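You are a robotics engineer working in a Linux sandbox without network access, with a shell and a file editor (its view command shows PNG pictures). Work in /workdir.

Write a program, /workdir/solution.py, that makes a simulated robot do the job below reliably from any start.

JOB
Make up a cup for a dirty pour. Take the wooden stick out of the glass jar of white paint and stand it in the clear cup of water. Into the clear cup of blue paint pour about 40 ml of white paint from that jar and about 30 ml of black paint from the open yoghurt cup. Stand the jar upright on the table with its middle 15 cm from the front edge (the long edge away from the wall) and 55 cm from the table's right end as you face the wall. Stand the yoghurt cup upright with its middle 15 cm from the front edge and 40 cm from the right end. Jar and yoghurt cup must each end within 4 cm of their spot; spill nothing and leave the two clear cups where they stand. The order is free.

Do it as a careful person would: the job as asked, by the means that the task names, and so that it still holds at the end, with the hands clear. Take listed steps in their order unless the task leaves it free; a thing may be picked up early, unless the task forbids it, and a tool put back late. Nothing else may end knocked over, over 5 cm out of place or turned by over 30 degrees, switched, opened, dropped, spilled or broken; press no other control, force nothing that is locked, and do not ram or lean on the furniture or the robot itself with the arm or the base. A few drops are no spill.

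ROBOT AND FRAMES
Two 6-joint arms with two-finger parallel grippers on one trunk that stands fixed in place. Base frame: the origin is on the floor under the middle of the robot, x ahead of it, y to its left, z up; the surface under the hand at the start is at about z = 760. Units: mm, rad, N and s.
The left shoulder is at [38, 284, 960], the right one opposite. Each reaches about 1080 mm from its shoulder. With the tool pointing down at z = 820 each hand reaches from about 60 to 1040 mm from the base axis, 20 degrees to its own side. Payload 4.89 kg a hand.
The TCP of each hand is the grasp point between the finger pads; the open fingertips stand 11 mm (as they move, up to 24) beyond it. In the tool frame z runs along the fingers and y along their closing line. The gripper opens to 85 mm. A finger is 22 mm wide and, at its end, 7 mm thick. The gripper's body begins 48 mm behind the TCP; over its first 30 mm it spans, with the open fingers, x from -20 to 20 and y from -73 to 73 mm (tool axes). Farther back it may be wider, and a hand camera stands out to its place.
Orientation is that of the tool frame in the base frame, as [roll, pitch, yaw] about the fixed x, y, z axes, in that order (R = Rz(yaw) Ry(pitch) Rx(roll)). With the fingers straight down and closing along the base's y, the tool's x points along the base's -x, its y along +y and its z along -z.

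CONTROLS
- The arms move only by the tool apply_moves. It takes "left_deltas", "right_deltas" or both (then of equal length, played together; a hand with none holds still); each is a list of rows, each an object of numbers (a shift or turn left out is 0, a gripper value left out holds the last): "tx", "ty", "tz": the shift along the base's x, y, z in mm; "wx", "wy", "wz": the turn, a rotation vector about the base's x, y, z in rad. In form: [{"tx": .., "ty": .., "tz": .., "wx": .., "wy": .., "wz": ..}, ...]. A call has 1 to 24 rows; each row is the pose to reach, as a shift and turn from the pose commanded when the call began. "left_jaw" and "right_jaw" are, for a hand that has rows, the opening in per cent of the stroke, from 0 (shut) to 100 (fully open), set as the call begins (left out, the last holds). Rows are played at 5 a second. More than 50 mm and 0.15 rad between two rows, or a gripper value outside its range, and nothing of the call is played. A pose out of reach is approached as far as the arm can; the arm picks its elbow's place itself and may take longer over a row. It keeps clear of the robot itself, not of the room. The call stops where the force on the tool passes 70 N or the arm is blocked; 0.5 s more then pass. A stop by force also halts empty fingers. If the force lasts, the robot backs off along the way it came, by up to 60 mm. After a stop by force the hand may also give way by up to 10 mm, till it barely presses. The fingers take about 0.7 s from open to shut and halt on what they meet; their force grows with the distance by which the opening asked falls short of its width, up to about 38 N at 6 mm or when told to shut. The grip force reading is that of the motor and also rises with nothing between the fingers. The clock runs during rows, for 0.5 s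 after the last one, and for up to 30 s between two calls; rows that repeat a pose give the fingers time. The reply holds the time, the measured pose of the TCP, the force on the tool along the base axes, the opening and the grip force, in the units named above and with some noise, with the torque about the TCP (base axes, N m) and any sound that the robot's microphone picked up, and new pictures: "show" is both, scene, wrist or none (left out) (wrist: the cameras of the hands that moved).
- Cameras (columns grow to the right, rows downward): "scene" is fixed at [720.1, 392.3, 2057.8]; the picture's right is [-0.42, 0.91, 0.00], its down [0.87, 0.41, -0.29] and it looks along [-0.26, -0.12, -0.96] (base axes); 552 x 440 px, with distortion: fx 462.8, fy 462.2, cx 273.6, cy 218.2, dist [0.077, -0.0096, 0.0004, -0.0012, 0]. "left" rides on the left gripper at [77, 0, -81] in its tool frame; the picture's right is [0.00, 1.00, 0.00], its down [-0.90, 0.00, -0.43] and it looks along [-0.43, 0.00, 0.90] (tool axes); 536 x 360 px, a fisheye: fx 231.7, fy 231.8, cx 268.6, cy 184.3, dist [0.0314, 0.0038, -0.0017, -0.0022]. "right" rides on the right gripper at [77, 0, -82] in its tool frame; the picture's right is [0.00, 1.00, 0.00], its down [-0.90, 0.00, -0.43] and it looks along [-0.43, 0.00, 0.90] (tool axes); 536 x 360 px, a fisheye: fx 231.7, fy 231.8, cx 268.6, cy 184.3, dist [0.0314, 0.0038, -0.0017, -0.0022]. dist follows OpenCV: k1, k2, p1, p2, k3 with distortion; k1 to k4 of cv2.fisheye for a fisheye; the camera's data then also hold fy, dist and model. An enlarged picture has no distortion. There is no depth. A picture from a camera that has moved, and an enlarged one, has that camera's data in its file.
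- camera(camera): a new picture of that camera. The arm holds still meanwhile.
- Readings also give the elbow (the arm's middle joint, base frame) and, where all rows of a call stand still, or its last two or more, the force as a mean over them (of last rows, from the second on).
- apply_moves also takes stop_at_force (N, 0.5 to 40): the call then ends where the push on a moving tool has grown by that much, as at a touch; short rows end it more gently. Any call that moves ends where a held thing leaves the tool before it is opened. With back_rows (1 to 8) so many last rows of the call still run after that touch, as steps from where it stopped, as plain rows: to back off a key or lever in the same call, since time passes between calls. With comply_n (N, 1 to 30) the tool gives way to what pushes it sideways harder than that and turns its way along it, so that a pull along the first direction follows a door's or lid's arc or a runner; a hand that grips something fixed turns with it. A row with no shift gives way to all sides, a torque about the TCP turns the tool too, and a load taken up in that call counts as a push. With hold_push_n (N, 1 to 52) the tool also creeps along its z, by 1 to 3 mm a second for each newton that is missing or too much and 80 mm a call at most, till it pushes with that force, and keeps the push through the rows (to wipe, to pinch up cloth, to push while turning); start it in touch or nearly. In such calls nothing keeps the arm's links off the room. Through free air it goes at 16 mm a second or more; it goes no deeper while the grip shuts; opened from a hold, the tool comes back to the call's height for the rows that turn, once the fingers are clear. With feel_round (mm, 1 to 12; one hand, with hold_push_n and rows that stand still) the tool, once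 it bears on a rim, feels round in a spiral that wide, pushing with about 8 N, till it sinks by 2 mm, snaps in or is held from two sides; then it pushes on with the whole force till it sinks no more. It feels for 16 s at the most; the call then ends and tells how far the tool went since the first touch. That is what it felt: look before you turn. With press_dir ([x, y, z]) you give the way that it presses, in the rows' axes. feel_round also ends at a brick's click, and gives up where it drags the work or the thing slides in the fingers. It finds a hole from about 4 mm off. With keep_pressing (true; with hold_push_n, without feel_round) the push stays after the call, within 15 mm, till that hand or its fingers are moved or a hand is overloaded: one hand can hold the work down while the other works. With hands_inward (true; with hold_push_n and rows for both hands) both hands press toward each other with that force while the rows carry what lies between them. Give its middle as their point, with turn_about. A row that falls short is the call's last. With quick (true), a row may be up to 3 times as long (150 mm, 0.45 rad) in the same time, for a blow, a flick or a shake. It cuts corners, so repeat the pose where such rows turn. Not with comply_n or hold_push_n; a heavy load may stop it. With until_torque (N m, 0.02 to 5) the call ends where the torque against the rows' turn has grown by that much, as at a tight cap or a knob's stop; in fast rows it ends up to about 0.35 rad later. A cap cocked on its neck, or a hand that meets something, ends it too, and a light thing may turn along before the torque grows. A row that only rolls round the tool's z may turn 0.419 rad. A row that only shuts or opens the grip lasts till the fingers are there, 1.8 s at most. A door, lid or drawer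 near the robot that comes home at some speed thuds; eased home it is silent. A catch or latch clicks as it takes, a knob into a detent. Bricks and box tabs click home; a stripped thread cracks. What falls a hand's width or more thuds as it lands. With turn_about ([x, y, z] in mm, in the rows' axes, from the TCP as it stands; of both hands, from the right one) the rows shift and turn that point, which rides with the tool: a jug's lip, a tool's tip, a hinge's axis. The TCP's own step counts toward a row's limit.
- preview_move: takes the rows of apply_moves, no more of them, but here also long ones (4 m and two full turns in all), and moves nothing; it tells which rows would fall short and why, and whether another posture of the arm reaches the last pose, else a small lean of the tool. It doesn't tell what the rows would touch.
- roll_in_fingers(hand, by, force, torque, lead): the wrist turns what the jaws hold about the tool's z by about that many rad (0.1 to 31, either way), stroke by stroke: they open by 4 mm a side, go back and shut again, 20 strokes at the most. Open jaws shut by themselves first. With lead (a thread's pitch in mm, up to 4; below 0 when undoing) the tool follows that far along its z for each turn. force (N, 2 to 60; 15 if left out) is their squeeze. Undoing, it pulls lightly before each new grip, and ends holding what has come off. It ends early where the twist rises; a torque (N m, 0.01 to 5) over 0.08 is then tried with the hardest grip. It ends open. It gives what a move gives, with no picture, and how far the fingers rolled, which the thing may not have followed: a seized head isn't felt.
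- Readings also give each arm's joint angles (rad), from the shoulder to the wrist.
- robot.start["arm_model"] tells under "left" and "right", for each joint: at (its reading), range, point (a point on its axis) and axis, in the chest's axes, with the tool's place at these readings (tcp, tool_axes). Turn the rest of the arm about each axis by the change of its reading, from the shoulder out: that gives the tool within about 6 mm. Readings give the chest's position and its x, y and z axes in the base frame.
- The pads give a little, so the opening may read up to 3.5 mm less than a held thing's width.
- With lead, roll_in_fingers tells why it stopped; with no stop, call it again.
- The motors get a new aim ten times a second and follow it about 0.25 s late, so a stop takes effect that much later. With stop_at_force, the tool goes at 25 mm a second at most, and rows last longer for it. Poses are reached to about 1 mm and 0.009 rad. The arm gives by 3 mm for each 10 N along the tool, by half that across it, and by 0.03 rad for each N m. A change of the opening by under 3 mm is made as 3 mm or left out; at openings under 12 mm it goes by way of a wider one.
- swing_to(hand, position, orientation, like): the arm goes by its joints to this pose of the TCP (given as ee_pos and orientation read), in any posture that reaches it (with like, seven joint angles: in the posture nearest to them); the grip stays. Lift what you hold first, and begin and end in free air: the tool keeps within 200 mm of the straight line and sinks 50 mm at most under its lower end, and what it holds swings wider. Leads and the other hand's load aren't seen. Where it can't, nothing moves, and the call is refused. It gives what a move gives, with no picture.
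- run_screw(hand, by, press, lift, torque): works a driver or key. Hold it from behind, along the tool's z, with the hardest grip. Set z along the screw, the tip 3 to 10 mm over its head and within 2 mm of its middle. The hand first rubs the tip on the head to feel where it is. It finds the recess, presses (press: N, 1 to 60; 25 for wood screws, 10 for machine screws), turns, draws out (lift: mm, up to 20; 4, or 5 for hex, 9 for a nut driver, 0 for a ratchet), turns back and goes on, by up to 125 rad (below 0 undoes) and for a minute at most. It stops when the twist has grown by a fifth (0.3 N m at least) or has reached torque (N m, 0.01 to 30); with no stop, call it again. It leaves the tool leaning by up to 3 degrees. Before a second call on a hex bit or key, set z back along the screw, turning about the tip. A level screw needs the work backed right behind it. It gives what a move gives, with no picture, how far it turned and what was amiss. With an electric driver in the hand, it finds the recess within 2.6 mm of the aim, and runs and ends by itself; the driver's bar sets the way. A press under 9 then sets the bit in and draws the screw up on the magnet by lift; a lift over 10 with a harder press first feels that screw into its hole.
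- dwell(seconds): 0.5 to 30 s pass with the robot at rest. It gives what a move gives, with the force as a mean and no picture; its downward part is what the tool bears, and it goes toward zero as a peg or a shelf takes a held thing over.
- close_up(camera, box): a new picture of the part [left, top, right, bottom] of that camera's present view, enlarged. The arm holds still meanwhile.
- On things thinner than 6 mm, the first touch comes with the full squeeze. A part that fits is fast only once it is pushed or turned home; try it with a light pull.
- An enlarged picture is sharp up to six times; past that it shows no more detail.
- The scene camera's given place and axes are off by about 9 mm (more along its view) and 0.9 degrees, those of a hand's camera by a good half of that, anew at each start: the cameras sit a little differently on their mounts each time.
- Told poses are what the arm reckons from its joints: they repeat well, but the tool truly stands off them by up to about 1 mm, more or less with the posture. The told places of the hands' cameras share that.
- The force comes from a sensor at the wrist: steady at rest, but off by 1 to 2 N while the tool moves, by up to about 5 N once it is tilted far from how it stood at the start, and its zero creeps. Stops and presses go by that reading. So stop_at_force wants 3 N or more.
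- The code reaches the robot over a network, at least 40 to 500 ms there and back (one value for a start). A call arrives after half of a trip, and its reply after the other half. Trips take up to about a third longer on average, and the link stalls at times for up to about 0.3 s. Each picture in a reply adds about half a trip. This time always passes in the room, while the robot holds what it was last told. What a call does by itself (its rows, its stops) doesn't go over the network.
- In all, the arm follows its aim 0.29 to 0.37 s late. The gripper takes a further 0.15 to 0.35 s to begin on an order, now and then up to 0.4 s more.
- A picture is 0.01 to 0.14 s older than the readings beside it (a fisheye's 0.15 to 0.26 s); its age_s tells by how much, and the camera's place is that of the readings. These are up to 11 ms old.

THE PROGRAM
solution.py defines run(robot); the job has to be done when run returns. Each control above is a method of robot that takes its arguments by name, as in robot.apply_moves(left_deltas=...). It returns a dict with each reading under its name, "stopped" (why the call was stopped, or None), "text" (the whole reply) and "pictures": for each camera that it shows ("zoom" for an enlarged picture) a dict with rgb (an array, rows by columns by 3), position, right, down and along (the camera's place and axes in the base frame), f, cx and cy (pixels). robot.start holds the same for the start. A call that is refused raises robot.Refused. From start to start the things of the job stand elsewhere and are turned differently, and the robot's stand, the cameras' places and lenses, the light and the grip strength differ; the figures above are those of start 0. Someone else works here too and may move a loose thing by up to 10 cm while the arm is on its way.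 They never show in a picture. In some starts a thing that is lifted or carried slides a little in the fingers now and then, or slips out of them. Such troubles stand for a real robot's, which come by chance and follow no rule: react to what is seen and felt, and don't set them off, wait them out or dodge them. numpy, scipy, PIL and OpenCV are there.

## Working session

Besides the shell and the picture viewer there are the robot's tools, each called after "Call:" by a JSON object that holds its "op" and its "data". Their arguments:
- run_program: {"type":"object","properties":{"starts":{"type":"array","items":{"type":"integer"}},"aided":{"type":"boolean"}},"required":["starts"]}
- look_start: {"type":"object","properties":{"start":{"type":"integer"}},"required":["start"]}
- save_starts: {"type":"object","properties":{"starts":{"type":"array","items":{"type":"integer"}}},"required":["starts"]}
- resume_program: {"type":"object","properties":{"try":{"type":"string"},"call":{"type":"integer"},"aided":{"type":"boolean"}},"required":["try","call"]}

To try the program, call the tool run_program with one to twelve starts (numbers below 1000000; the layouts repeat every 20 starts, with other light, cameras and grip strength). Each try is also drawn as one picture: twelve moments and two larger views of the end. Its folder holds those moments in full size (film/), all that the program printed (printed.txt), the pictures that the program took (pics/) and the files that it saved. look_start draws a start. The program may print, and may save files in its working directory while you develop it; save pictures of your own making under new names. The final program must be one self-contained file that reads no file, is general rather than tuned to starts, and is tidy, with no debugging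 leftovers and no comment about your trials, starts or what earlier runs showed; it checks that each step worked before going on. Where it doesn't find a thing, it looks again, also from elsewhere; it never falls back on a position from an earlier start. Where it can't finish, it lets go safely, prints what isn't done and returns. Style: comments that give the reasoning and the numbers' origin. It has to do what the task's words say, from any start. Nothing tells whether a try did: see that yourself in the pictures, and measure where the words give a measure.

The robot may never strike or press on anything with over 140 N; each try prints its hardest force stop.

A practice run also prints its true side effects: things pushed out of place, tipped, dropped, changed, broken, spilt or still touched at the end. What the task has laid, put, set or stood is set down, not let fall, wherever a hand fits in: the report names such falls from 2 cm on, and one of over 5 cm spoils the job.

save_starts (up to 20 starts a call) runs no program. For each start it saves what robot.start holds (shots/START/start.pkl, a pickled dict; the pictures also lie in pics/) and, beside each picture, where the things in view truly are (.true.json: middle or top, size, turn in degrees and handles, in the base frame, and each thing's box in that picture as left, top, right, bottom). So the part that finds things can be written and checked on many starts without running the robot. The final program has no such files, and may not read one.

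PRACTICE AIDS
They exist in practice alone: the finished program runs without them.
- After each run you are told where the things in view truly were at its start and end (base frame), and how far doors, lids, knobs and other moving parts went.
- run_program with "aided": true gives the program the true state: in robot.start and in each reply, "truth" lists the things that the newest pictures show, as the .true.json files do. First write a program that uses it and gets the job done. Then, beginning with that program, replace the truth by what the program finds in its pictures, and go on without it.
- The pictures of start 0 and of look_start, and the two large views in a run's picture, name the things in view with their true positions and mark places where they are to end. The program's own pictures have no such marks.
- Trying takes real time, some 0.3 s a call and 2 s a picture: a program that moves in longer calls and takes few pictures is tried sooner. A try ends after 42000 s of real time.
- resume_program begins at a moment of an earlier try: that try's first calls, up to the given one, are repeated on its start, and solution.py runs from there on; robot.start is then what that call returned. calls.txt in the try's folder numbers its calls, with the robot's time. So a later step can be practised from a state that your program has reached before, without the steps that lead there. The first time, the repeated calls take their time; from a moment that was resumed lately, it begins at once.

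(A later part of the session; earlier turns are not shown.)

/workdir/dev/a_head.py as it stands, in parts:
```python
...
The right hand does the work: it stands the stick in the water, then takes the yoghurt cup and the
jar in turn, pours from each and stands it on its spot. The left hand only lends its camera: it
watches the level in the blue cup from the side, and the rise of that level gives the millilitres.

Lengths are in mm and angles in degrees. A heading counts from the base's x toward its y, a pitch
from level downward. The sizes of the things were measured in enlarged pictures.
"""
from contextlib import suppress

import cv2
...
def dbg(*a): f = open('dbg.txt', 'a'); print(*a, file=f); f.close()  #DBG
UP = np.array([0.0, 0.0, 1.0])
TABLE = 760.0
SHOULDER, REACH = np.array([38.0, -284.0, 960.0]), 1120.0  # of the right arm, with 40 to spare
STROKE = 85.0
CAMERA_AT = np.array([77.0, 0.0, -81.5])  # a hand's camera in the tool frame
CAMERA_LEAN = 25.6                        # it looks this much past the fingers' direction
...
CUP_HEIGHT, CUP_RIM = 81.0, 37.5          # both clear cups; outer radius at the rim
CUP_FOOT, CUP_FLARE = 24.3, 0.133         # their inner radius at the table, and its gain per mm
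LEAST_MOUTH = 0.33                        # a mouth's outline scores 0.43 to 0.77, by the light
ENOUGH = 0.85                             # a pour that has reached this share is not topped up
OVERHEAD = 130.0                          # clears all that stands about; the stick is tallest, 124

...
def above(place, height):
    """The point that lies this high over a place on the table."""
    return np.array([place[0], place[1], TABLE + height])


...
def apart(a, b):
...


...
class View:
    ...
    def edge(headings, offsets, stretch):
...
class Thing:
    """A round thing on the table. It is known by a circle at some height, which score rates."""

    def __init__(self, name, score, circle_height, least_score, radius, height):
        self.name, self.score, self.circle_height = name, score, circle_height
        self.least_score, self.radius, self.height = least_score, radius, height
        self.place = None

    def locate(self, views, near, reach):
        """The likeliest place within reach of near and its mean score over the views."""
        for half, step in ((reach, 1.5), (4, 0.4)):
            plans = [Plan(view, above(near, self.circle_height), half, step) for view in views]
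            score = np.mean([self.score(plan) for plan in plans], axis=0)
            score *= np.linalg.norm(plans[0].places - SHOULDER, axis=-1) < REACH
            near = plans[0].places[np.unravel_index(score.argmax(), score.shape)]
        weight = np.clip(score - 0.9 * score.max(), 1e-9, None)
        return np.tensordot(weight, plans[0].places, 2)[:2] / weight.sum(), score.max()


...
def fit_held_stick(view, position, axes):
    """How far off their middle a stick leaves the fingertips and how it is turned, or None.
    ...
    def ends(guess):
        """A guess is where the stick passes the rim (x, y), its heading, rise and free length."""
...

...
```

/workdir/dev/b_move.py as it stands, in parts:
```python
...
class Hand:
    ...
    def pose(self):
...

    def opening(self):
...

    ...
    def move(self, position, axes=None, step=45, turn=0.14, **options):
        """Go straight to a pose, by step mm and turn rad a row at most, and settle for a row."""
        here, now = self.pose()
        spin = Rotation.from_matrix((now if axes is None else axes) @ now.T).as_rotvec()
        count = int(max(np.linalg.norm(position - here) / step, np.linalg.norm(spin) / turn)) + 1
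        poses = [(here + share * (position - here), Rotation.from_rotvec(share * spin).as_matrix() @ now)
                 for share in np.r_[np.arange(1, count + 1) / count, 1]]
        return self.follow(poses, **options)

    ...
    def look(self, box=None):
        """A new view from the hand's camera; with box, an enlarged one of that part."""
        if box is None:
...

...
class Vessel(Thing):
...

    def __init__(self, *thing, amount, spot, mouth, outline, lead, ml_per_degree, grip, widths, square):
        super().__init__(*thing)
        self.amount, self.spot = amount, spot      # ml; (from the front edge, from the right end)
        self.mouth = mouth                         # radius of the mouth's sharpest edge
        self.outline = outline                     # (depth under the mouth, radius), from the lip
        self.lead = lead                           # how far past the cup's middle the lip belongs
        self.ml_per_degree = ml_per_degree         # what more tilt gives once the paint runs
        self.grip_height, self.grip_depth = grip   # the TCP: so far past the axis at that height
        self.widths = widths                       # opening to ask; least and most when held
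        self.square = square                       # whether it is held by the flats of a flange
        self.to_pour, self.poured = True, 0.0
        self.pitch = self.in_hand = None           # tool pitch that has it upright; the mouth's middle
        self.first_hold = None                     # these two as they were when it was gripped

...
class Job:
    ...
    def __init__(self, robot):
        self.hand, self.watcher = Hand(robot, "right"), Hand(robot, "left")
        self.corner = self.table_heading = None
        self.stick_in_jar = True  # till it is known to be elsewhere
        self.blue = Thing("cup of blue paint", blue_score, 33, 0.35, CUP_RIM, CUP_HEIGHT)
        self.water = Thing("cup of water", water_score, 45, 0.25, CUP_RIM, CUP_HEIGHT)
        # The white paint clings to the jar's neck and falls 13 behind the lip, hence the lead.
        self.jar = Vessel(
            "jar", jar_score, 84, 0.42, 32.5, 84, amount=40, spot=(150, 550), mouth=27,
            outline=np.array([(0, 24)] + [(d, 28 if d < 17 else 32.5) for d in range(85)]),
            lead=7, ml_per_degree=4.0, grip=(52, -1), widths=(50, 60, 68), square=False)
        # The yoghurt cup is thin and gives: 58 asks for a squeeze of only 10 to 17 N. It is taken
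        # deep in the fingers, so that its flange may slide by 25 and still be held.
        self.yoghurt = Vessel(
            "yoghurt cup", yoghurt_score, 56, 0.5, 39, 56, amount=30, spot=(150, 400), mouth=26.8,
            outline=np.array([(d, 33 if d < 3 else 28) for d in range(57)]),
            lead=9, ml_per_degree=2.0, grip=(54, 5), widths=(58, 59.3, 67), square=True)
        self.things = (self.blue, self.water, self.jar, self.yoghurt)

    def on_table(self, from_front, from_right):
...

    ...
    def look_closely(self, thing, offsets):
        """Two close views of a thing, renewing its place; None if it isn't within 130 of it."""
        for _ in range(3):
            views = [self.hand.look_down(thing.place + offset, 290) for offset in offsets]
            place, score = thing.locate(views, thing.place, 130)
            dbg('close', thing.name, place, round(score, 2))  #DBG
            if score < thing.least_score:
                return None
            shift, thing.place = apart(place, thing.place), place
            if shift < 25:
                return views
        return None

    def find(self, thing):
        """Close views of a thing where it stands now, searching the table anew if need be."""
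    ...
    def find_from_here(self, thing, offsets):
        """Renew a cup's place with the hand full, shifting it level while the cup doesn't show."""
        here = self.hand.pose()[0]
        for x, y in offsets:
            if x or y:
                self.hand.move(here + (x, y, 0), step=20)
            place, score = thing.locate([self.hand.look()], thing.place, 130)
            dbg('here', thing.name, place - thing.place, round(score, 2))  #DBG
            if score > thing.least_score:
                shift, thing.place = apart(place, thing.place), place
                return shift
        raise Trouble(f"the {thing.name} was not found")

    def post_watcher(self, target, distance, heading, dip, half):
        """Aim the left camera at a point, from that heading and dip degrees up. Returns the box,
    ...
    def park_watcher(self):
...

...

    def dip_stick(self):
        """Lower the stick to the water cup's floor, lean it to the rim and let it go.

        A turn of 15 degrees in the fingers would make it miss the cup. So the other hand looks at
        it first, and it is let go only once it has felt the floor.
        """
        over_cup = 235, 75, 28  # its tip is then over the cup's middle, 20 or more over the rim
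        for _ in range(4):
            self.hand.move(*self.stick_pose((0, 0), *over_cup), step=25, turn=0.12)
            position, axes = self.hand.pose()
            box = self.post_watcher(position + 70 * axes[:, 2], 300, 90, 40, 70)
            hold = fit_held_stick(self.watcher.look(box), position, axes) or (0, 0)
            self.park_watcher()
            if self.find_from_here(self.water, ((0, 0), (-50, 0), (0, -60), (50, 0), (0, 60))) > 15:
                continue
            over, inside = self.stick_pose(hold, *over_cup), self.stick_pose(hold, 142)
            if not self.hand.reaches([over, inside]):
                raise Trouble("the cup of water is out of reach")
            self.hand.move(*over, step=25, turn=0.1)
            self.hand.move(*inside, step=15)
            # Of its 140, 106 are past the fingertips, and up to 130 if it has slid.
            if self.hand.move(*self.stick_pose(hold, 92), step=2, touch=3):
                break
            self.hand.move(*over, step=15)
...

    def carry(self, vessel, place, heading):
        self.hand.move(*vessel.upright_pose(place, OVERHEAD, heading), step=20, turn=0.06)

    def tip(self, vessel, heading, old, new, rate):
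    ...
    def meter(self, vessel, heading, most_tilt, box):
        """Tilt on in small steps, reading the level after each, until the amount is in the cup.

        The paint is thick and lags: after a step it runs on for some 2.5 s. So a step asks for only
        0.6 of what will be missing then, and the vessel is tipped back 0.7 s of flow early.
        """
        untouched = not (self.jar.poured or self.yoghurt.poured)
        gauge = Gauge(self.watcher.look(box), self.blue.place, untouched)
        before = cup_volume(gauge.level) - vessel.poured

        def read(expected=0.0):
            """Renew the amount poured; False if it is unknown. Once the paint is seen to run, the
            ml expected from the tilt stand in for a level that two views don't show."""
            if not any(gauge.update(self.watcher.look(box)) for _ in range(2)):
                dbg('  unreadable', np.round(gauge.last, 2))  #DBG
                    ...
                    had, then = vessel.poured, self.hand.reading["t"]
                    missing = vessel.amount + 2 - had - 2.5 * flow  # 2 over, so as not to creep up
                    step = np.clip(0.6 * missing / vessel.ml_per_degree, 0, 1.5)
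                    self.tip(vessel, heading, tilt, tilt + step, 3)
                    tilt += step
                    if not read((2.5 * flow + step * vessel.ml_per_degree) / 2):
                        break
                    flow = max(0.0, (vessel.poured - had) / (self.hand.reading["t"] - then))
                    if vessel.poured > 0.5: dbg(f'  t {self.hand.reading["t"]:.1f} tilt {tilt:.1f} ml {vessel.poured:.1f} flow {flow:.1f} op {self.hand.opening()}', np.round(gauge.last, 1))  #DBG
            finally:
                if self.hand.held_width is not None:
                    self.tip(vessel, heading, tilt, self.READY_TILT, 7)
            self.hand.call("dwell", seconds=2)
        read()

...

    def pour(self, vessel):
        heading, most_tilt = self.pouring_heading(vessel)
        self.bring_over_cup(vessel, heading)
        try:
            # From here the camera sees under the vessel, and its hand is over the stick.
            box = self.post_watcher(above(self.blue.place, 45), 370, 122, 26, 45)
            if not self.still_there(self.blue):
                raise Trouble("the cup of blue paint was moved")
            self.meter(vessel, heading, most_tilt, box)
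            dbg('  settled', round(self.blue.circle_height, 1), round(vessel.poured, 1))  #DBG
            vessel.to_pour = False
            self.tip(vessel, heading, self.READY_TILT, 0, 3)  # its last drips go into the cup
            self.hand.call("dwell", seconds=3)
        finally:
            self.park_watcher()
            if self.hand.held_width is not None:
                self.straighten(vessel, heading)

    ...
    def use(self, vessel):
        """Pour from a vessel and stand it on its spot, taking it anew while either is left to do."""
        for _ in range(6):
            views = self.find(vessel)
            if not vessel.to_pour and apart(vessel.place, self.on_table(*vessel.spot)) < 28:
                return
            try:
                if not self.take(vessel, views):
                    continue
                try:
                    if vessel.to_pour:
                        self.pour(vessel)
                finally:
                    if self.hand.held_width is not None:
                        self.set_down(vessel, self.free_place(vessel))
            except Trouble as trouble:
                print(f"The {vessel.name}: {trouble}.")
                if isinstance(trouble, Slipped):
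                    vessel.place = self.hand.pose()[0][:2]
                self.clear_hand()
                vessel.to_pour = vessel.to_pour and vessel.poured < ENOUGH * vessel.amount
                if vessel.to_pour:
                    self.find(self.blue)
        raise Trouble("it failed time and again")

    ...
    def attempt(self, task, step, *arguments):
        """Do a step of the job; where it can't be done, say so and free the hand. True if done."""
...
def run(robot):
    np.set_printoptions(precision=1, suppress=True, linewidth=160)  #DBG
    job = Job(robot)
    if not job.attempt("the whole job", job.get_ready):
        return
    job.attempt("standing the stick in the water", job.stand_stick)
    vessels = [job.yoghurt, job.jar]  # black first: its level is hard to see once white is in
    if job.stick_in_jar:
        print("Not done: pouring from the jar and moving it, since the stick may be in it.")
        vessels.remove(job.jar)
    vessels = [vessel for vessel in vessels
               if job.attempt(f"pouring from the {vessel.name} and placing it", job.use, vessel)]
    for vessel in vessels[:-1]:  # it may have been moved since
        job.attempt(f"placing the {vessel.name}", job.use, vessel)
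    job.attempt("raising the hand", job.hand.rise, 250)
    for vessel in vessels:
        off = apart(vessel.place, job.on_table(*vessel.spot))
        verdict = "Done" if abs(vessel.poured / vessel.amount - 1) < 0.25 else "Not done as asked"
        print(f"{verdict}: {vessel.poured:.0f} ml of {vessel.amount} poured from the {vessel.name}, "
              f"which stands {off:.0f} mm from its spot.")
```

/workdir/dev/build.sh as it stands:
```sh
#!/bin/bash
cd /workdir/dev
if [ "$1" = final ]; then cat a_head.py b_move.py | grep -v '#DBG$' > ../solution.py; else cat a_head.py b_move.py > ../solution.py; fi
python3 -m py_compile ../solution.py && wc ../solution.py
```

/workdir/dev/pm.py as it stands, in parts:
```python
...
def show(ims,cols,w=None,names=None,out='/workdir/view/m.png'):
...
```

View /workdir/view/m.png

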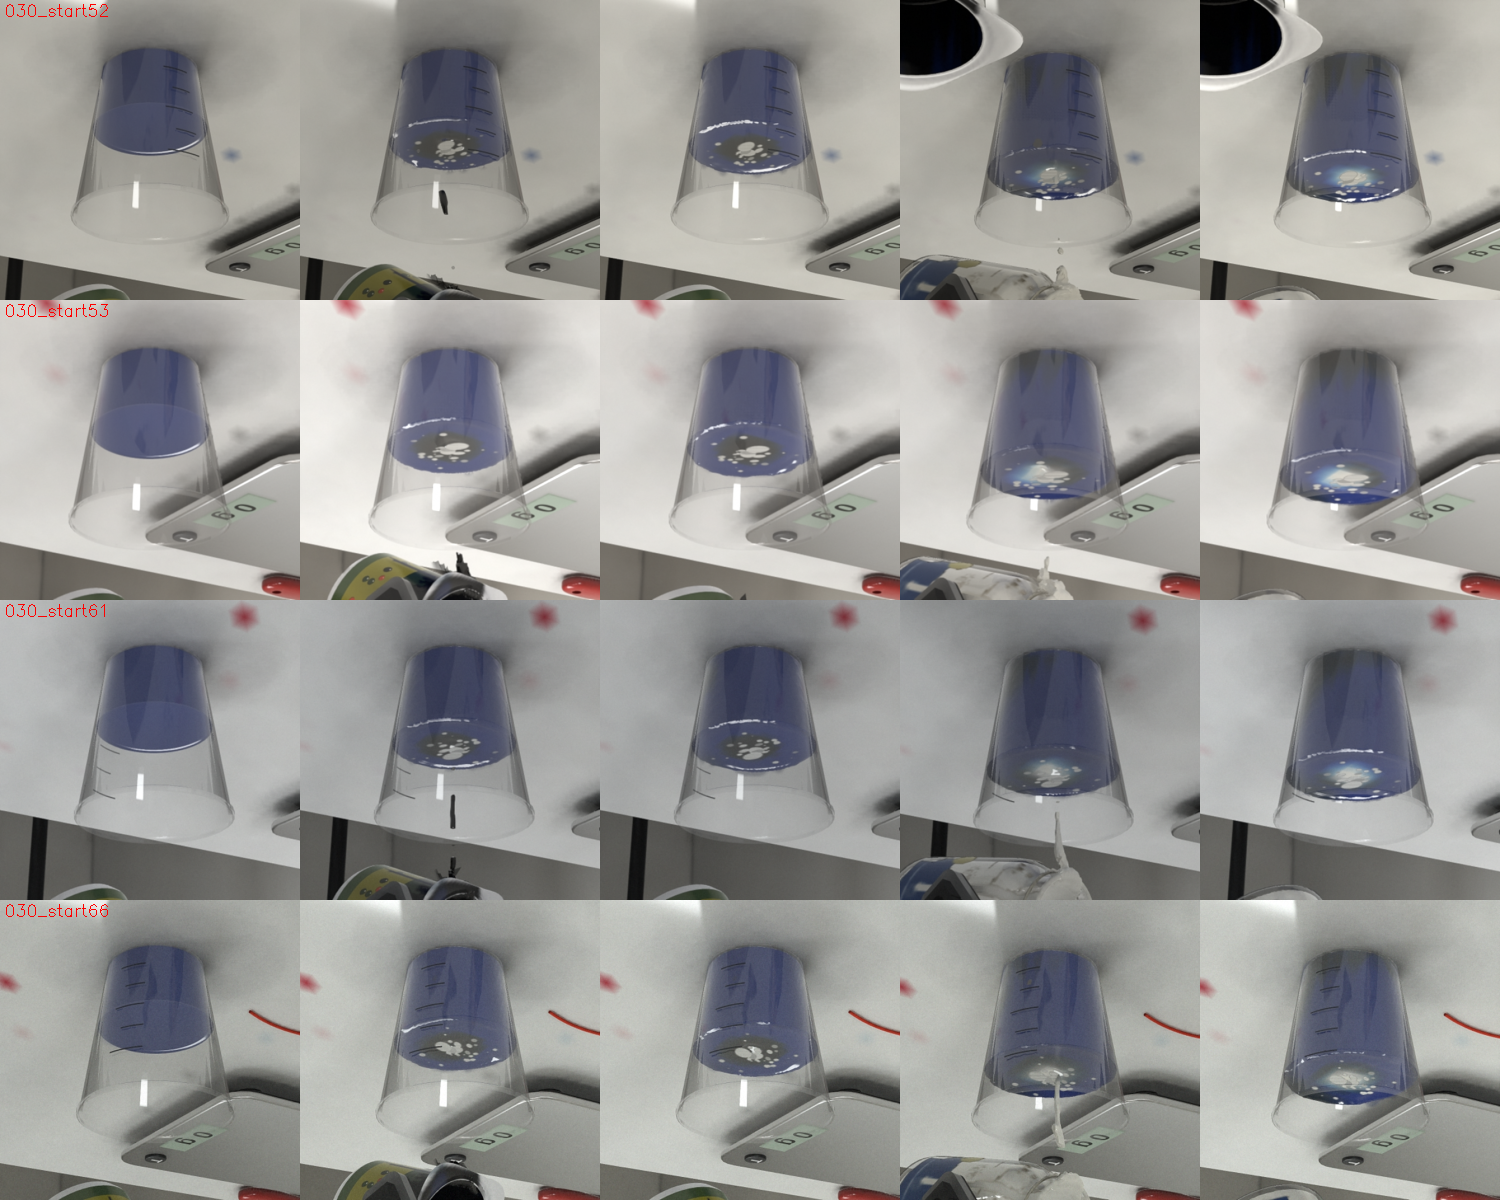

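```bash
cd /workdir; for s in 63 66; do echo == $s; grep -E "^  |^gauge|^hold" runs/030_start$s/dbg.txt | cut -c1-110 | head -32; done; for s in 52 61; do echo == $s; grep -vE "^  " runs/030_start$s/dbg.txt | cut -c1-140 | sed -n '28,60p'; done
```

```text
== 63
hold [ 0.6 -0.3 -3.7] 0.77 62.0 total -0.1 -3.7 pitch 49
hold [-0.5 -0.   0.2] 0.77 62.0 total -0.3 -3.5 pitch 49
gauge [0.8 0.5] 34.6 0.71
  t 169.3 tilt 54.0 ml 1.3 flow 0.8 op 62.0 [33.7  0.6 33.2  0. ]
  t 170.9 tilt 55.5 ml 3.9 flow 1.6 op 62.0 [34.7  0.6 34.1  0.1]
  t 172.8 tilt 57.0 ml 7.3 flow 1.8 op 62.0 [36.1  0.5 35.9  0.7]
  t 174.8 tilt 58.5 ml 10.3 flow 1.5 op 62.0 [37.3  0.6 36.9  0.7]
  t 176.6 tilt 60.0 ml 13.3 flow 1.6 op 62.0 [38.   0.4 38.4  0.8]
  t 178.5 tilt 61.5 ml 15.3 flow 1.1 op 62.0 [38.7  0.6 39.2  0.7]
  t 180.5 tilt 63.0 ml 17.4 flow 1.1 op 62.0 [39.8  0.6 39.7  0.8]
  t 182.3 tilt 64.5 ml 20.1 flow 1.5 op 62.0 [41.   0.5 40.4  0.8]
  t 184.3 tilt 66.0 ml 23.5 flow 1.7 op 62.0 [41.   0.6 41.9  0.7]
  t 186.1 tilt 67.3 ml 23.9 flow 0.2 op 62.0 [42.3  0.6 41.8  0.8]
  t 188.0 tilt 68.8 ml 27.6 flow 2.0 op 62.0 [43.2  0.4 43.6  0.8]
  t 189.9 tilt 68.8 ml 29.1 flow 0.7 op 62.0 [43.7  0.6 43.9  0.8]
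  t 191.8 tilt 69.1 ml 29.1 flow 0.0 op 62.0 [43.7  0.6 43.   0.4]
  t 193.5 tilt 70.0 ml 29.1 flow 0.0 op 62.0 [43.7  0.6 43.   0.4]
  t 195.6 tilt 70.9 ml 29.1 flow 0.0 op 62.0 [43.7  0.6 43.1  0.4]
  t 197.5 tilt 71.8 ml 29.1 flow 0.0 op 62.0 [43.7  0.6 43.   0.5]
  t 199.3 tilt 72.7 ml 29.1 flow 0.0 op 62.0 [43.8  0.6 43.   0.4]
  t 201.2 tilt 73.5 ml 29.1 flow 0.0 op 62.0 [43.6  0.6 43.   0.4]
  t 203.0 tilt 74.4 ml 29.1 flow 0.0 op 62.0 [43.7  0.6 43.   0.4]
  t 204.8 tilt 75.3 ml 31.6 flow 1.4 op 62.0 [43.6  0.6 44.8  0.7]
  settled 43.2 31.6
hold [ 0.7 -0.1  0.5] 0.77 62.0 total -0.1 -3.0 pitch 49
hold [ 0.1 -0.2 -1.7] 0.62 64.4 total -0.1 -1.7 pitch 49.1
hold [-0.1 -0.4 -0.3] 0.59 64.4 total -0.5 -2.0 pitch 49.5
gauge [0.4 0.3] 43.8 0.63
  t 328.8 tilt 60.0 ml 10.4 flow 5.5 op 64.4 [47.4  0.6 43.8  0.4]
  t 330.7 tilt 61.5 ml 14.6 flow 2.2 op 64.4 [48.8  0.6 51.4  0.4]
  t 332.6 tilt 63.0 ml 19.1 flow 2.4 op 64.4 [49.9  0.6 50.7  0.7]
  t 334.5 tilt 64.5 ml 25.0 flow 3.1 op 64.4 [52.4  0.7 52.1  0.9]
== 66
hold [ 1.3  0.4 -2.1] 0.77 61.2 total 0.9 -2.1 pitch 49
hold [-0.9 -0.2 -0.7] 0.77 61.2 total 0.4 -2.8 pitch 49
gauge [0.9 0.5] 33.0 0.82
  t 155.0 tilt 54.0 ml 7.8 flow 5.2 op 61.2 [34.6  0.6 31.6  0. ]
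  t 156.5 tilt 55.5 ml 10.3 flow 1.7 op 61.2 [35.5  0.7 35.6  0.6]
  t 158.1 tilt 57.0 ml 13.4 flow 2.0 op 61.2 [36.8  0.7 36.7  0.9]
  t 159.8 tilt 58.5 ml 16.7 flow 2.0 op 61.2 [37.9  0.7 38.   0.9]
  t 161.6 tilt 60.0 ml 18.9 flow 1.2 op 61.2 [38.4  0.5 38.8  0.8]
  t 163.3 tilt 61.5 ml 20.0 flow 0.7 op 61.2 [39.4  0.7 39.   0.7]
  t 165.0 tilt 63.0 ml 25.2 flow 3.0 op 61.2 [40.7  0.7 41.4  0.8]
  t 166.7 tilt 63.0 ml 26.4 flow 0.7 op 61.2 [41.6  0.6 41.3  0.8]
  t 168.4 tilt 64.2 ml 28.0 flow 1.0 op 61.2 [42.1  0.7 42.1  0.9]
  t 170.1 tilt 64.6 ml 28.0 flow 0.0 op 61.2 [42.2  0.6 42.1  0.9]
  t 171.9 tilt 65.8 ml 26.7 flow 0.0 op 61.2 [42.2  0.6 41.6  0.8]
  t 173.6 tilt 67.3 ml 27.0 flow 0.2 op 61.2 [42.2  0.6 41.7  0.7]
  t 175.3 tilt 68.7 ml 27.0 flow 0.0 op 61.2 [42.2  0.6 41.7  0.7]
  t 177.0 tilt 70.2 ml 27.0 flow 0.0 op 61.2 [42.2  0.6 41.7  0.7]
  t 178.8 tilt 71.7 ml 35.7 flow 4.8 op 61.2 [44.5  0.7 45.   0.9]
  settled 45.6 36.2
hold [ 1. -0.  1.] 0.77 61.2 total 0.7 -1.7 pitch 49
hold [ 0.2  0.1 -0. ] 0.63 64.2 total 0.2 -0.0 pitch 49.0
hold [-0.6 -0.3 -0.4] 0.58 64.2 total -0.3 -0.4 pitch 49.3
gauge [-0.4 -0.3] 46.0 0.68
  t 307.6 tilt 69.0 ml 5.3 flow 3.1 op 64.2 [47.4  0.6 48.2  0.7]
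  t 309.4 tilt 70.5 ml 9.1 flow 2.1 op 64.2 [48.9  0.6 49.3  0.5]
  t 311.1 tilt 72.0 ml 13.5 flow 2.6 op 64.2 [50.8  0.6 50.3  0.8]
  t 312.9 tilt 73.5 ml 19.8 flow 3.5 op 64.2 [52.5  0.7 52.8  0.9]
  t 314.6 tilt 75.0 ml 24.7 flow 2.9 op 64.2 [54.   0.8 54.4  0.9]
  t 316.3 tilt 76.5 ml 29.6 flow 2.9 op 64.2 [55.9  0.7 55.6  0.8]
  t 318.0 tilt 77.3 ml 33.9 flow 2.6 op 64.2 [57.1  0.8 57.2  0.7]
  t 319.9 tilt 77.5 ml 38.6 flow 2.4 op 64.2 [58.6  0.6 58.5  0.7]
  settled 59.5 39.3
== 52
still cup of blue paint [-0.2 -0.2] 0.72
gauge [-1.3 -0.8] 34.2 0.82
approach (70, 49) 16.359705226577
hold [0.2 0.3 0.9] 0.77 61.2 total 2.5 -10.5 pitch 49
STOP 203.7 [ 475.7 -151.5  817.7] stopped in row 12 (right hand): the force on the tool changed by as much as was asked; the
touch True [ 0.1 -0.3 -3. ]
close yoghurt cup [ 476.1 -152.7] 0.95
close jar [792.8  87.9] 0.99
approach (50, 49) 162.31863636398103
still jar [0.2 0. ] 0.79
at [-0.6 -0.5 -2.1] 0.54
grip 64.4 40.1
STOP 232.0 [788.2  82.5 867.6] stopped in row 7 (right hand): the held thing left the tool; the commanded pose is now the
close cup of blue paint [ 583.1 -223.4] 0.61
close jar [787.2  88.6] 0.97
approach (50, 49) 157.05265058706954
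still jar [ 0.5 -0.1] 0.75
at [-0.2 -0.8 -1.9] 0.56
grip 64.4 39.7
pour 65 110
hold [-0.6 -1.8 -3. ] 0.61 64.0 total -1.8 -3.0 pitch 50.7
here cup of blue paint [-0.3 -0.7] 0.52
hold [-0.1  0.2  0.1] 0.56 64.0 total -1.7 -2.8 pitch 50.5
ready [0.4 1.2] 0.79
still cup of blue paint [0.1 0.2] 0.78
gauge [-1.3 -0.8] 44.6 0.73
approach (70, np.float64(50.54611572707717)) 37.6688397847397
hold [-0.2 -0.2 -0.4] 0.55 64.0 total -2.0 -3.2 pitch 50.8
STOP 376.2 [476.6  -1.9 813.9] stopped in row 12 (right hand): the force on the tool changed by as much as was asked; the
touch True [ 0.5 -0.3 -2. ]
close jar [475.8  -3.3] 0.79
close yoghurt cup [ 476.2 -152.4] 0.95
== 61
ready [ 0.7 -0.5] 0.8
still cup of blue paint [-0.1  0. ] 0.81
gauge [0.8 0.5] 33.3 0.85
approach (70, 49) 61.27106232368759
hold [0.1 0.2 0.6] 0.77 61.9 total 0.3 -2.0 pitch 49
STOP 186.5 [477.6 -99.3 810.7] stopped in row 11 (right hand): the force on the tool changed by as much as was asked; the
touch True [ 0.2  0.3 -1.5]
close yoghurt cup [ 475.6 -102.2] 0.94
close jar [792.9 142.1] 0.86
approach (50, 49) 162.24723697989597
still jar [0.2 0.1] 0.82
at [-0.2 -0.8 -1.2] 0.55
grip 64.4 35.6
STOP 212.4 [787.1 134.5 886.4] stopped in row 9 (right hand): the held thing left the tool; the commanded pose is now the
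close cup of blue paint [ 589.1 -259.5] 0.61
close jar [794.2 137.8] 0.99
approach (50, 49) 165.22806502946779
still jar [-0.  -0.2] 0.97
at [-0.3 -0.8 -1.4] 0.55
grip 64.0 35.7
pour 65 110
hold [-0.7  0.4 -1. ] 0.62 64.0 total 0.0 -1.0 pitch 49.0
here cup of blue paint [0.8 1.4] 0.55
hold [-0.3 -0.3 -0.7] 0.61 64.0 total -0.3 -1.7 pitch 49.3
ready [-0.4 -0.5] 0.82
still cup of blue paint [0.  0.1] 0.82
gauge [1.3 0.8] 44.0 0.76
approach (70, np.float64(49.30588022007266)) 35.655387630038376
hold [-0.7 -3.4 -3.4] 0.59 62.9 total -3.8 -5.2 pitch 52.4
STOP 344.6 [477.2  50.  817.1] stopped in row 11 (right hand): the force on the tool changed by as much as was asked; the
touch True [-0.1 -0.  -0.6]
close jar [476.4  50.9] 0.62
close yoghurt cup [ 476.  -102.2] 0.96
```

View /workdir/runs/030_start61/film.png

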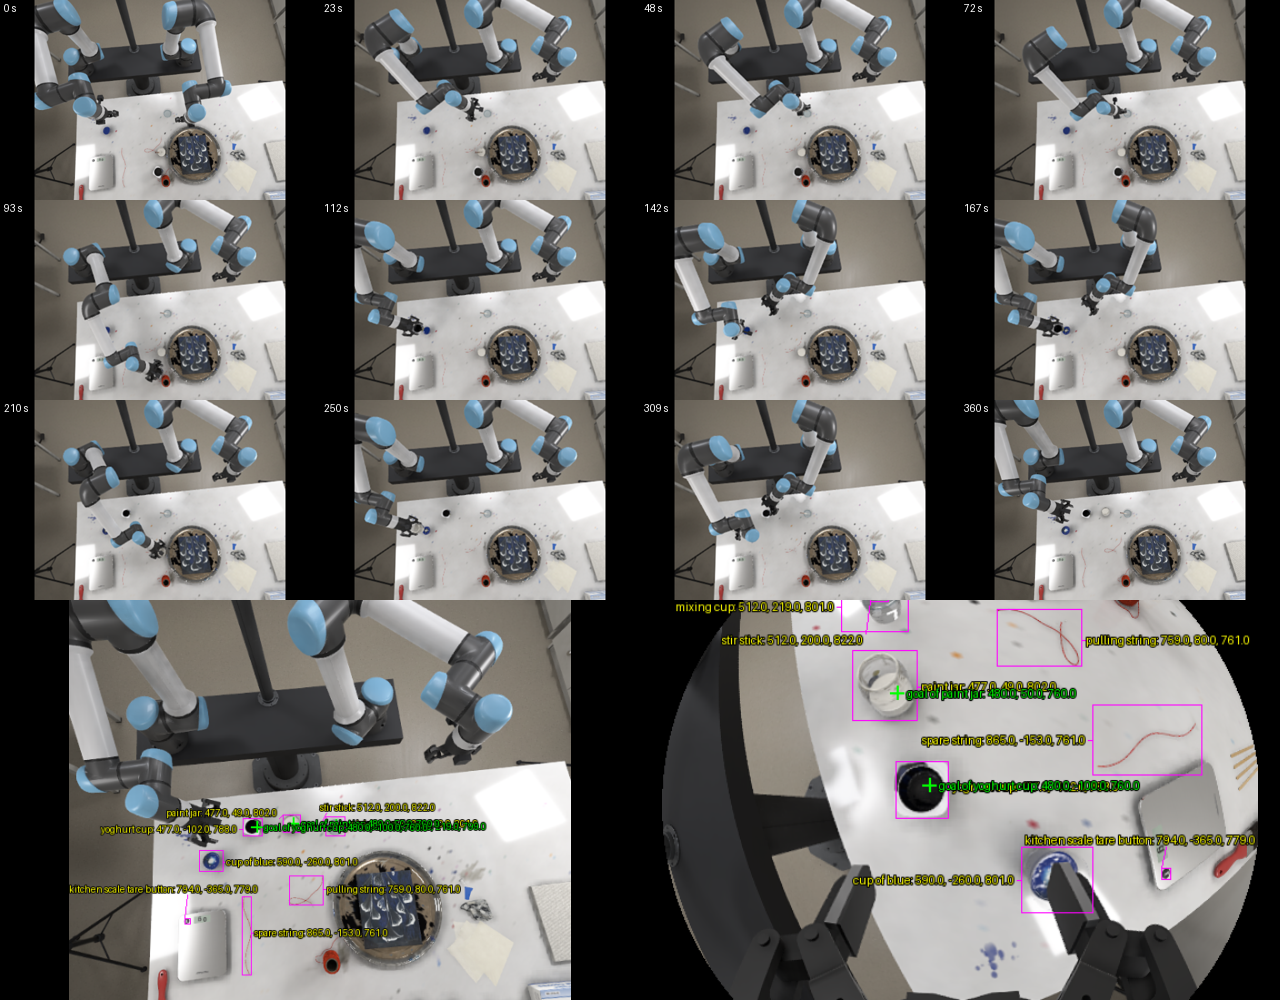

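```bash
cd /workdir; cp dev/a_head.py dev/a_head.v7; cp dev/b_move.py dev/b_move.v7
python3 - <<'E'
import re,glob,collections
S=collections.defaultdict(list)
for f in glob.glob('/workdir/runs/0[13][089]_*/dbg.txt'):
    for l in open(f):
        m=re.match(r'(close|still|here) (.*?) \[.*\] ([\d.]+)',l)
        if m: S[m[1],m[2]].append(float(m[3]))
import numpy as np
for k,v in sorted(S.items()): print(k,len(v),np.percentile(v,[0,5,50,100]).round(2))
E
awk 'length>104 && !/#DBG/ {print FILENAME": "FNR": "length}' dev/a_head.py dev/b_move.py; python3 -m pyflakes solution.py 2>&1 | head
```

```text
('close', 'cup of blue paint') 3 [0.61 0.61 0.61 0.63]
('close', 'cup of water') 74 [0.2  0.52 0.82 0.98]
('close', 'jar') 106 [0.44 0.58 0.9  1.  ]
('close', 'yoghurt cup') 101 [0.81 0.87 0.95 0.99]
('here', 'cup of blue paint') 67 [0.41 0.45 0.53 0.61]
('here', 'cup of water') 34 [0.59 0.64 0.88 0.97]
('still', 'cup of blue paint') 67 [0.5  0.62 0.78 0.89]
('still', 'jar') 71 [0.48 0.62 0.86 1.  ]
('still', 'yoghurt cup') 34 [0.92 0.96 1.   1.  ]
dev/b_move.py: 61: 105
python3.13: No module named pyflakes
```

```bash
cd /workdir; python3 - <<'E'
def edit(path, pairs):
    s=open(path).read()
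    for a,b in pairs:
        assert s.count(a)==1,(s.count(a),a)
        s=s.replace(a,b)
    open(path,'w').write(s)

edit('dev/a_head.py',[
('''jar in turn, pours from each and stands it on its spot. The left hand only lends its camera: it
watches the level in the blue cup from the side, and the rise of that level gives the millilitres.

Lengths are in mm and angles in degrees. A heading counts from the base's x toward its y, a pitch
from level downward. The sizes of the things were measured in enlarged pictures.
''','''jar in turn, pours from each and stands it on its spot. The left hand only lends its camera: it
checks how the stick sits in the fingers, and it watches the level in the blue cup from the side.
The rise of that level gives the millilitres.

Lengths are in mm and angles in degrees. A heading counts from the base's x toward its y, a pitch
from level downward. The robot's figures are from its data sheet, and the sizes of the things are
measured in enlarged pictures. Where things stand is found by the hand's camera alone.
'''),
('''LEAST_MOUTH = 0.33                        # a mouth's outline scores 0.43 to 0.77, by the light
ENOUGH = 0.85                             # a pour that has reached this share is not topped up
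''','''LEAST_MOUTH = 0.33                        # a mouth's outline scores 0.43 to 0.77, by the light
ENOUGH = 0.9                              # a pour that stops at this share is not started again
'''),
('''STROKE = 85.0
''','''STROKE = 85.0                             # the gripper's widest opening
'''),
('''TABLE = 760.0
''','''TABLE = 760.0                             # the height of its top
'''),
('''    """A round thing on the table. It is known by a circle at some height, which score rates."""

    def __init__(self, name, score, circle_height, least_score, radius, height):
        self.name, self.score, self.circle_height = name, score, circle_height
        self.least_score, self.radius, self.height = least_score, radius, height
''','''    """A round thing on the table, known by a circle at some height: its rim or its liquid's edge.

    The score function rates that circle from 0 to 1. The least score is half of what the thing
    gets in fair light, or less, so that it is still found in glare.
    """

    def __init__(self, name, score, circle_height, least_score, radius, height):
        self.name, self.score, self.circle_height = name, score, circle_height
        self.least_score, self.radius, self.height = least_score, radius, height
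'''),
])

edit('dev/b_move.py',[
('''        poses = [(here + share * (position - here), Rotation.from_rotvec(share * spin).as_matrix() @ now)
                 for share in np.r_[np.arange(1, count + 1) / count, 1]]
''','''        poses = [(here + k * (position - here), Rotation.from_rotvec(k * spin).as_matrix() @ now)
                 for k in np.r_[np.arange(1, count + 1) / count, 1]]
'''),
('''    def __init__(self, *thing, amount, spot, mouth, outline, lead, ml_per_degree, grip, widths, square):
        super().__init__(*thing)
''','''    def __init__(self, name, score, least_score, radius, height, *,
                 amount, spot, mouth, outline, lead, ml_per_degree, grip, widths, square):
        super().__init__(name, score, height, least_score, radius, height)
'''),
('''        self.blue = Thing("cup of blue paint", blue_score, 33, 0.35, CUP_RIM, CUP_HEIGHT)
        self.water = Thing("cup of water", water_score, 45, 0.25, CUP_RIM, CUP_HEIGHT)
''','''        cup = {"radius": CUP_RIM, "height": CUP_HEIGHT}
        self.blue = Thing("cup of blue paint", blue_score, circle_height=33, least_score=0.35, **cup)
        self.water = Thing("cup of water", water_score, circle_height=45, least_score=0.25, **cup)
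'''),
('''            "jar", jar_score, 84, 0.42, 32.5, 84, amount=40, spot=(150, 550), mouth=27,
''','''            "jar", jar_score, least_score=0.42, radius=32.5, height=84,
            amount=40, spot=(150, 550), mouth=27,
'''),
('''            "yoghurt cup", yoghurt_score, 56, 0.5, 39, 56, amount=30, spot=(150, 400), mouth=26.8,
''','''            "yoghurt cup", yoghurt_score, least_score=0.5, radius=39, height=56,
            amount=30, spot=(150, 400), mouth=26.8,
'''),
('''        """Two close views of a thing, renewing its place; None if it isn't within 130 of it."""
''','''        """Two close views of a thing, renewing its place; None if it isn't near that.

        Someone may have moved it by 100, so it is sought within 130. After a shift of over 25 the
        views are taken again, from right over it.
        """
'''),
('''    def dip_stick(self):
        """Lower the stick to the water cup's floor, lean it to the rim and let it go.

        A turn of 15 degrees in the fingers would make it miss the cup. So the other hand looks at
        it first, and it is let go only once it has felt the floor.
        """
''','''    def stick_hold(self):
        """The stick's shift and turn in the fingers, as the other hand's camera sees them.

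        If no view shows it, it is taken to sit as it was pinched, and the touch has to tell.
        """
        position, axes = self.hand.pose()
        for heading in (90, 110, 75):
            box = self.post_watcher(position + 70 * axes[:, 2], 300, heading, dip=40, half=70)
            hold = fit_held_stick(self.watcher.look(box), position, axes)
            if hold:
                break
        self.park_watcher()
        return hold or (0, 0)

    def dip_stick(self):
        """Lower the stick to the water cup's floor, lean it to the rim and let it go.

        A turn of 15 degrees in the fingers would make it miss the cup. So its hold is measured
        first, and it is let go only once it has felt the floor.
        """
'''),
('''            position, axes = self.hand.pose()
            box = self.post_watcher(position + 70 * axes[:, 2], 300, 90, 40, 70)
            hold = fit_held_stick(self.watcher.look(box), position, axes) or (0, 0)
            self.park_watcher()
            if self.find_from_here(self.water, ((0, 0), (-50, 0), (0, -60), (50, 0), (0, 60))) > 15:
                continue
''','''            hold = self.stick_hold()
            if self.find_from_here(self.water, ((0, 0), (-50, 0), (0, -60), (50, 0), (0, 60))) > 15:
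                continue  # the cup has been moved
'''),
('''        """Renew a cup's place with the hand full, shifting it level while the cup doesn't show."""
''','''        """Renew a cup's place with the hand full, and tell by how much that has changed.

        The hand shifts by the offsets, keeping its height, for as long as the cup doesn't show.
        """
'''),
('''        0.6 of what will be missing then, and the vessel is tipped back 0.7 s of flow early.
        """
''','''        0.6 of what will be missing then, and the vessel is tipped back 0.7 s of flow early. Once
        the stream has broken it starts again only with a gush of some 7 ml, so a pour that is
        nearly there then ends.
        """
'''),
('''                    if vessel.poured > 0.5: dbg(f'  t {self.hand.reading["t"]:.1f} tilt {tilt:.1f} ml {vessel.poured:.1f} flow {flow:.1f} op {self.hand.opening()}', np.round(gauge.last, 1))  #DBG
''','''                    if vessel.poured > 0.5: dbg(f'  t {self.hand.reading["t"]:.1f} tilt {tilt:.1f} ml {vessel.poured:.1f} flow {flow:.1f} op {self.hand.opening()}', np.round(gauge.last, 1))  #DBG
                    if flow < 0.1 and vessel.poured > ENOUGH * vessel.amount:
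                        break
'''),
('''    def pour(self, vessel):
        heading''','''    def pour(self, vessel):
        """Pour the vessel's amount into the blue cup, and come up with it upright."""
        heading'''),
('''            # From here the camera sees under the vessel, and its hand is over the stick.
            box = self.post_watcher(above(self.blue.place, 45), 370, 122, 26, 45)
''','''            # From here the camera sees under the vessel, and its hand is over the stick. A box of
            # 90 pixels is enlarged six times, the most that stays sharp.
            box = self.post_watcher(above(self.blue.place, 45), 370, heading=122, dip=26, half=45)
'''),
('''    def carry(self, vessel, place, heading):
''','''    def carry(self, vessel, place, heading):
        """Bring the vessel over a place, upright and at 100 mm a second so that it doesn't slop."""
'''),
('''        for _ in range(6):
            views = self.find(vessel)
            if not vessel.to_pour and apart(vessel.place, self.on_table(*vessel.spot)) < 28:
                return
''','''        for _ in range(6):
            if vessel.to_pour:
                self.find(self.blue)
            views = self.find(vessel)
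            if not vessel.to_pour and apart(vessel.place, self.on_table(*vessel.spot)) < 28:
                return  # 40 are allowed, and the table's corner is known to within 8
'''),
('''                vessel.to_pour = vessel.to_pour and vessel.poured < ENOUGH * vessel.amount
                if vessel.to_pour:
                    self.find(self.blue)
''','''                vessel.to_pour = vessel.to_pour and vessel.poured < ENOUGH * vessel.amount
'''),
('''    for vessel in vessels[:-1]:  # it may have been moved since
        job.attempt(f"placing the {vessel.name}", job.use, vessel)
''','''    # A last round looks whether they still stand on their spots, and puts back one that was moved.
    vessels = [vessel for vessel in vessels
               if job.attempt(f"placing the {vessel.name}", job.use, vessel)]
'''),
])
E
dev/build.sh; awk 'length>102 && !/#DBG/ {print FILENAME": "FNR": "length}' dev/a_head.py dev/b_move.py; cat runs/030_start61/calls.txt | sed -n 1,70p | cut -c1-120
```

```text
 1178  7548 61320 ../solution.py
dev/a_head.py: 462: 104
dev/a_head.py: 494: 103
dev/b_move.py: 141: 103
dev/b_move.py: 160: 103
dev/b_move.py: 381: 103
1 1.8 s apply_moves
2 1.9 s camera
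3 4.8 s apply_moves
4 4.9 s camera
5 8.8 s apply_moves
6 12.6 s apply_moves
7 12.6 s camera
8 16.1 s apply_moves
9 16.2 s camera
10 19.6 s apply_moves
11 19.7 s camera
12 23.3 s apply_moves
13 23.4 s camera
14 26.0 s apply_moves
15 26.1 s camera
16 27.8 s apply_moves
17 27.9 s camera
18 30.1 s apply_moves
19 30.2 s camera
20 31.8 s apply_moves
21 31.9 s camera
22 36.1 s apply_moves
23 36.1 s camera
24 38.5 s apply_moves
25 41.3 s apply_moves
26 44.7 s apply_moves
27 48.2 s apply_moves
28 51.6 s apply_moves
29 52.8 s apply_moves
30 52.9 s camera
31 53.1 s close_up
32 56.9 s apply_moves
33 57.0 s camera
34 57.2 s preview_move
35 58.4 s apply_moves
36 60.8 s apply_moves
37 65.2 s apply_moves
38 66.4 s apply_moves
39 69.0 s apply_moves
40 71.6 s apply_moves
41 73.6 s apply_moves
42 76.8 s apply_moves
43 80.6 s apply_moves
44 80.7 s camera
45 82.3 s apply_moves
46 82.4 s camera
47 85.4 s apply_moves
48 85.5 s camera
49 87.1 s apply_moves
50 87.2 s camera
51 87.7 s preview_move
52 89.3 s apply_moves
53 90.7 s apply_moves
54 90.8 s camera
55 93.3 s apply_moves
56 93.4 s camera
57 96.4 s apply_moves
58 100.2 s apply_moves
59 100.3 s preview_move
60 105.8 s apply_moves
61 108.0 s apply_moves
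62 108.1 s camera
63 108.4 s camera
64 110.5 s apply_moves
65 112.1 s apply_moves
66 115.1 s apply_moves
67 115.2 s camera
68 115.5 s camera
69 116.8 s apply_moves
70 120.8 s apply_moves
```

```bash
cd /workdir; python3 - <<'E'
s=open('dev/b_move.py').read()
a='''    # A last round looks whether they still stand on their spots, and puts back one that was moved.
    vessels = [vessel for vessel in vessels
               if job.attempt(f"placing the {vessel.name}", job.use, vessel)]
'''
b='''    for vessel in vessels[:-1]:  # someone may have moved it while the hand was at the other
        if not job.attempt(f"placing the {vessel.name}", job.use, vessel):
            vessels.remove(vessel)
'''
assert a in s; open('dev/b_move.py','w').write(s.replace(a,b))
E
dev/build.sh; cat >> solution.py <<'E'


# TEST ONLY: the beliefs are shifted, as if someone had moved the things after they were seen
_seen = set()
def _once(key):
    new = key not in _seen; _seen.add(key); return new
_draw, _dip, _take, _pour, _fit = Job.draw_stick, Job.dip_stick, Job.take, Job.pour, fit_held_stick
def draw(self, top, along):
    if _once('draw'):
        self.jar.place = self.jar.place + (-70, -60); top = top + (-70, -60, 0); dbg('INJECT draw')
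    return _draw(self, top, along)
def dip(self):
    if _once('dip'): self.water.place = self.water.place + (70, -60); dbg('INJECT dip')
    return _dip(self)
def take(self, vessel, views):
    if _once(vessel.name): vessel.place = vessel.place + (-60, -70); dbg('INJECT take')
    return _take(self, vessel, views)
def pour(self, vessel):
    self.blue.place = self.blue.place + ((70, 65) if vessel.square else (-65, -70)); dbg('INJECT pour')
    return _pour(self, vessel)
def fit_held_stick(*a):
    r = _fit(*a)
    return None if _once('f1') or _once('f2') else r
Job.draw_stick, Job.dip_stick, Job.take, Job.pour = draw, dip, take, pour
E
python3 -m py_compile solution.py
```

```text
 1178  7541 61301 ../solution.py
```

Call:
{"op": "resume_program", "data": {"try": "030_start64", "call": 1}}

```text
start 64: the program ran to its end; ended at 437 s after 378 calls; force stops 0; side effects: none; picture: runs/031_start64/film.png
truly, at the start (base frame, mm): stir stick middle [791.0, 80.0, 824.0], turned -99.0 degrees; mixing cup middle [524.0, 160.0, 801.0], turned 172.0 degrees; paint jar middle [793.0, 89.0, 802.0], turned -90.0 degrees; cup of blue middle [615.0, -204.0, 801.0], turned -62.0 degrees; table front strip top [465.0, 300.0, 760.0], turned -90.0 degrees; yoghurt cup middle [900.0, 65.0, 788.0], turned 3.0 degrees; small riser cup middle [726.0, 255.0, 780.0], turned -90.0 degrees; small riser cup middle [729.0, 403.0, 780.0], turned -90.0 degrees; flower painting middle [831.0, 327.0, 805.0], turned -91.0 degrees
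truly, at the end (base frame, mm): stir stick middle [524.0, 141.0, 822.0], turned -90.0 degrees; mixing cup middle [524.0, 160.0, 801.0], turned 172.0 degrees; paint jar middle [476.0, -3.0, 802.0], turned -70.0 degrees; cup of blue middle [615.0, -204.0, 801.0], turned -62.0 degrees; table front strip top [465.0, 300.0, 760.0], turned -90.0 degrees; yoghurt cup middle [476.0, -152.0, 788.0], turned 17.0 degrees; kitchen scale tare button middle [794.0, -415.0, 779.0], slid to -0.0 (shut 0.0, open 2.0); pulling string middle [759.0, 30.0, 761.0]; spare string middle [865.0, -203.0, 761.0]
truly, parts that move: kitchen scale tare button slides from 0 (shut) to 2 (open) mm: -0 at the start, -0 to -0 on the way, -0 at the end
The yoghurt cup: the cup of blue paint was not found.
Done: 31 ml of 30 poured from the yoghurt cup, which stands 0 mm from its spot.
Done: 40 ml of 40 poured from the jar, which stands 2 mm from its spot.
```

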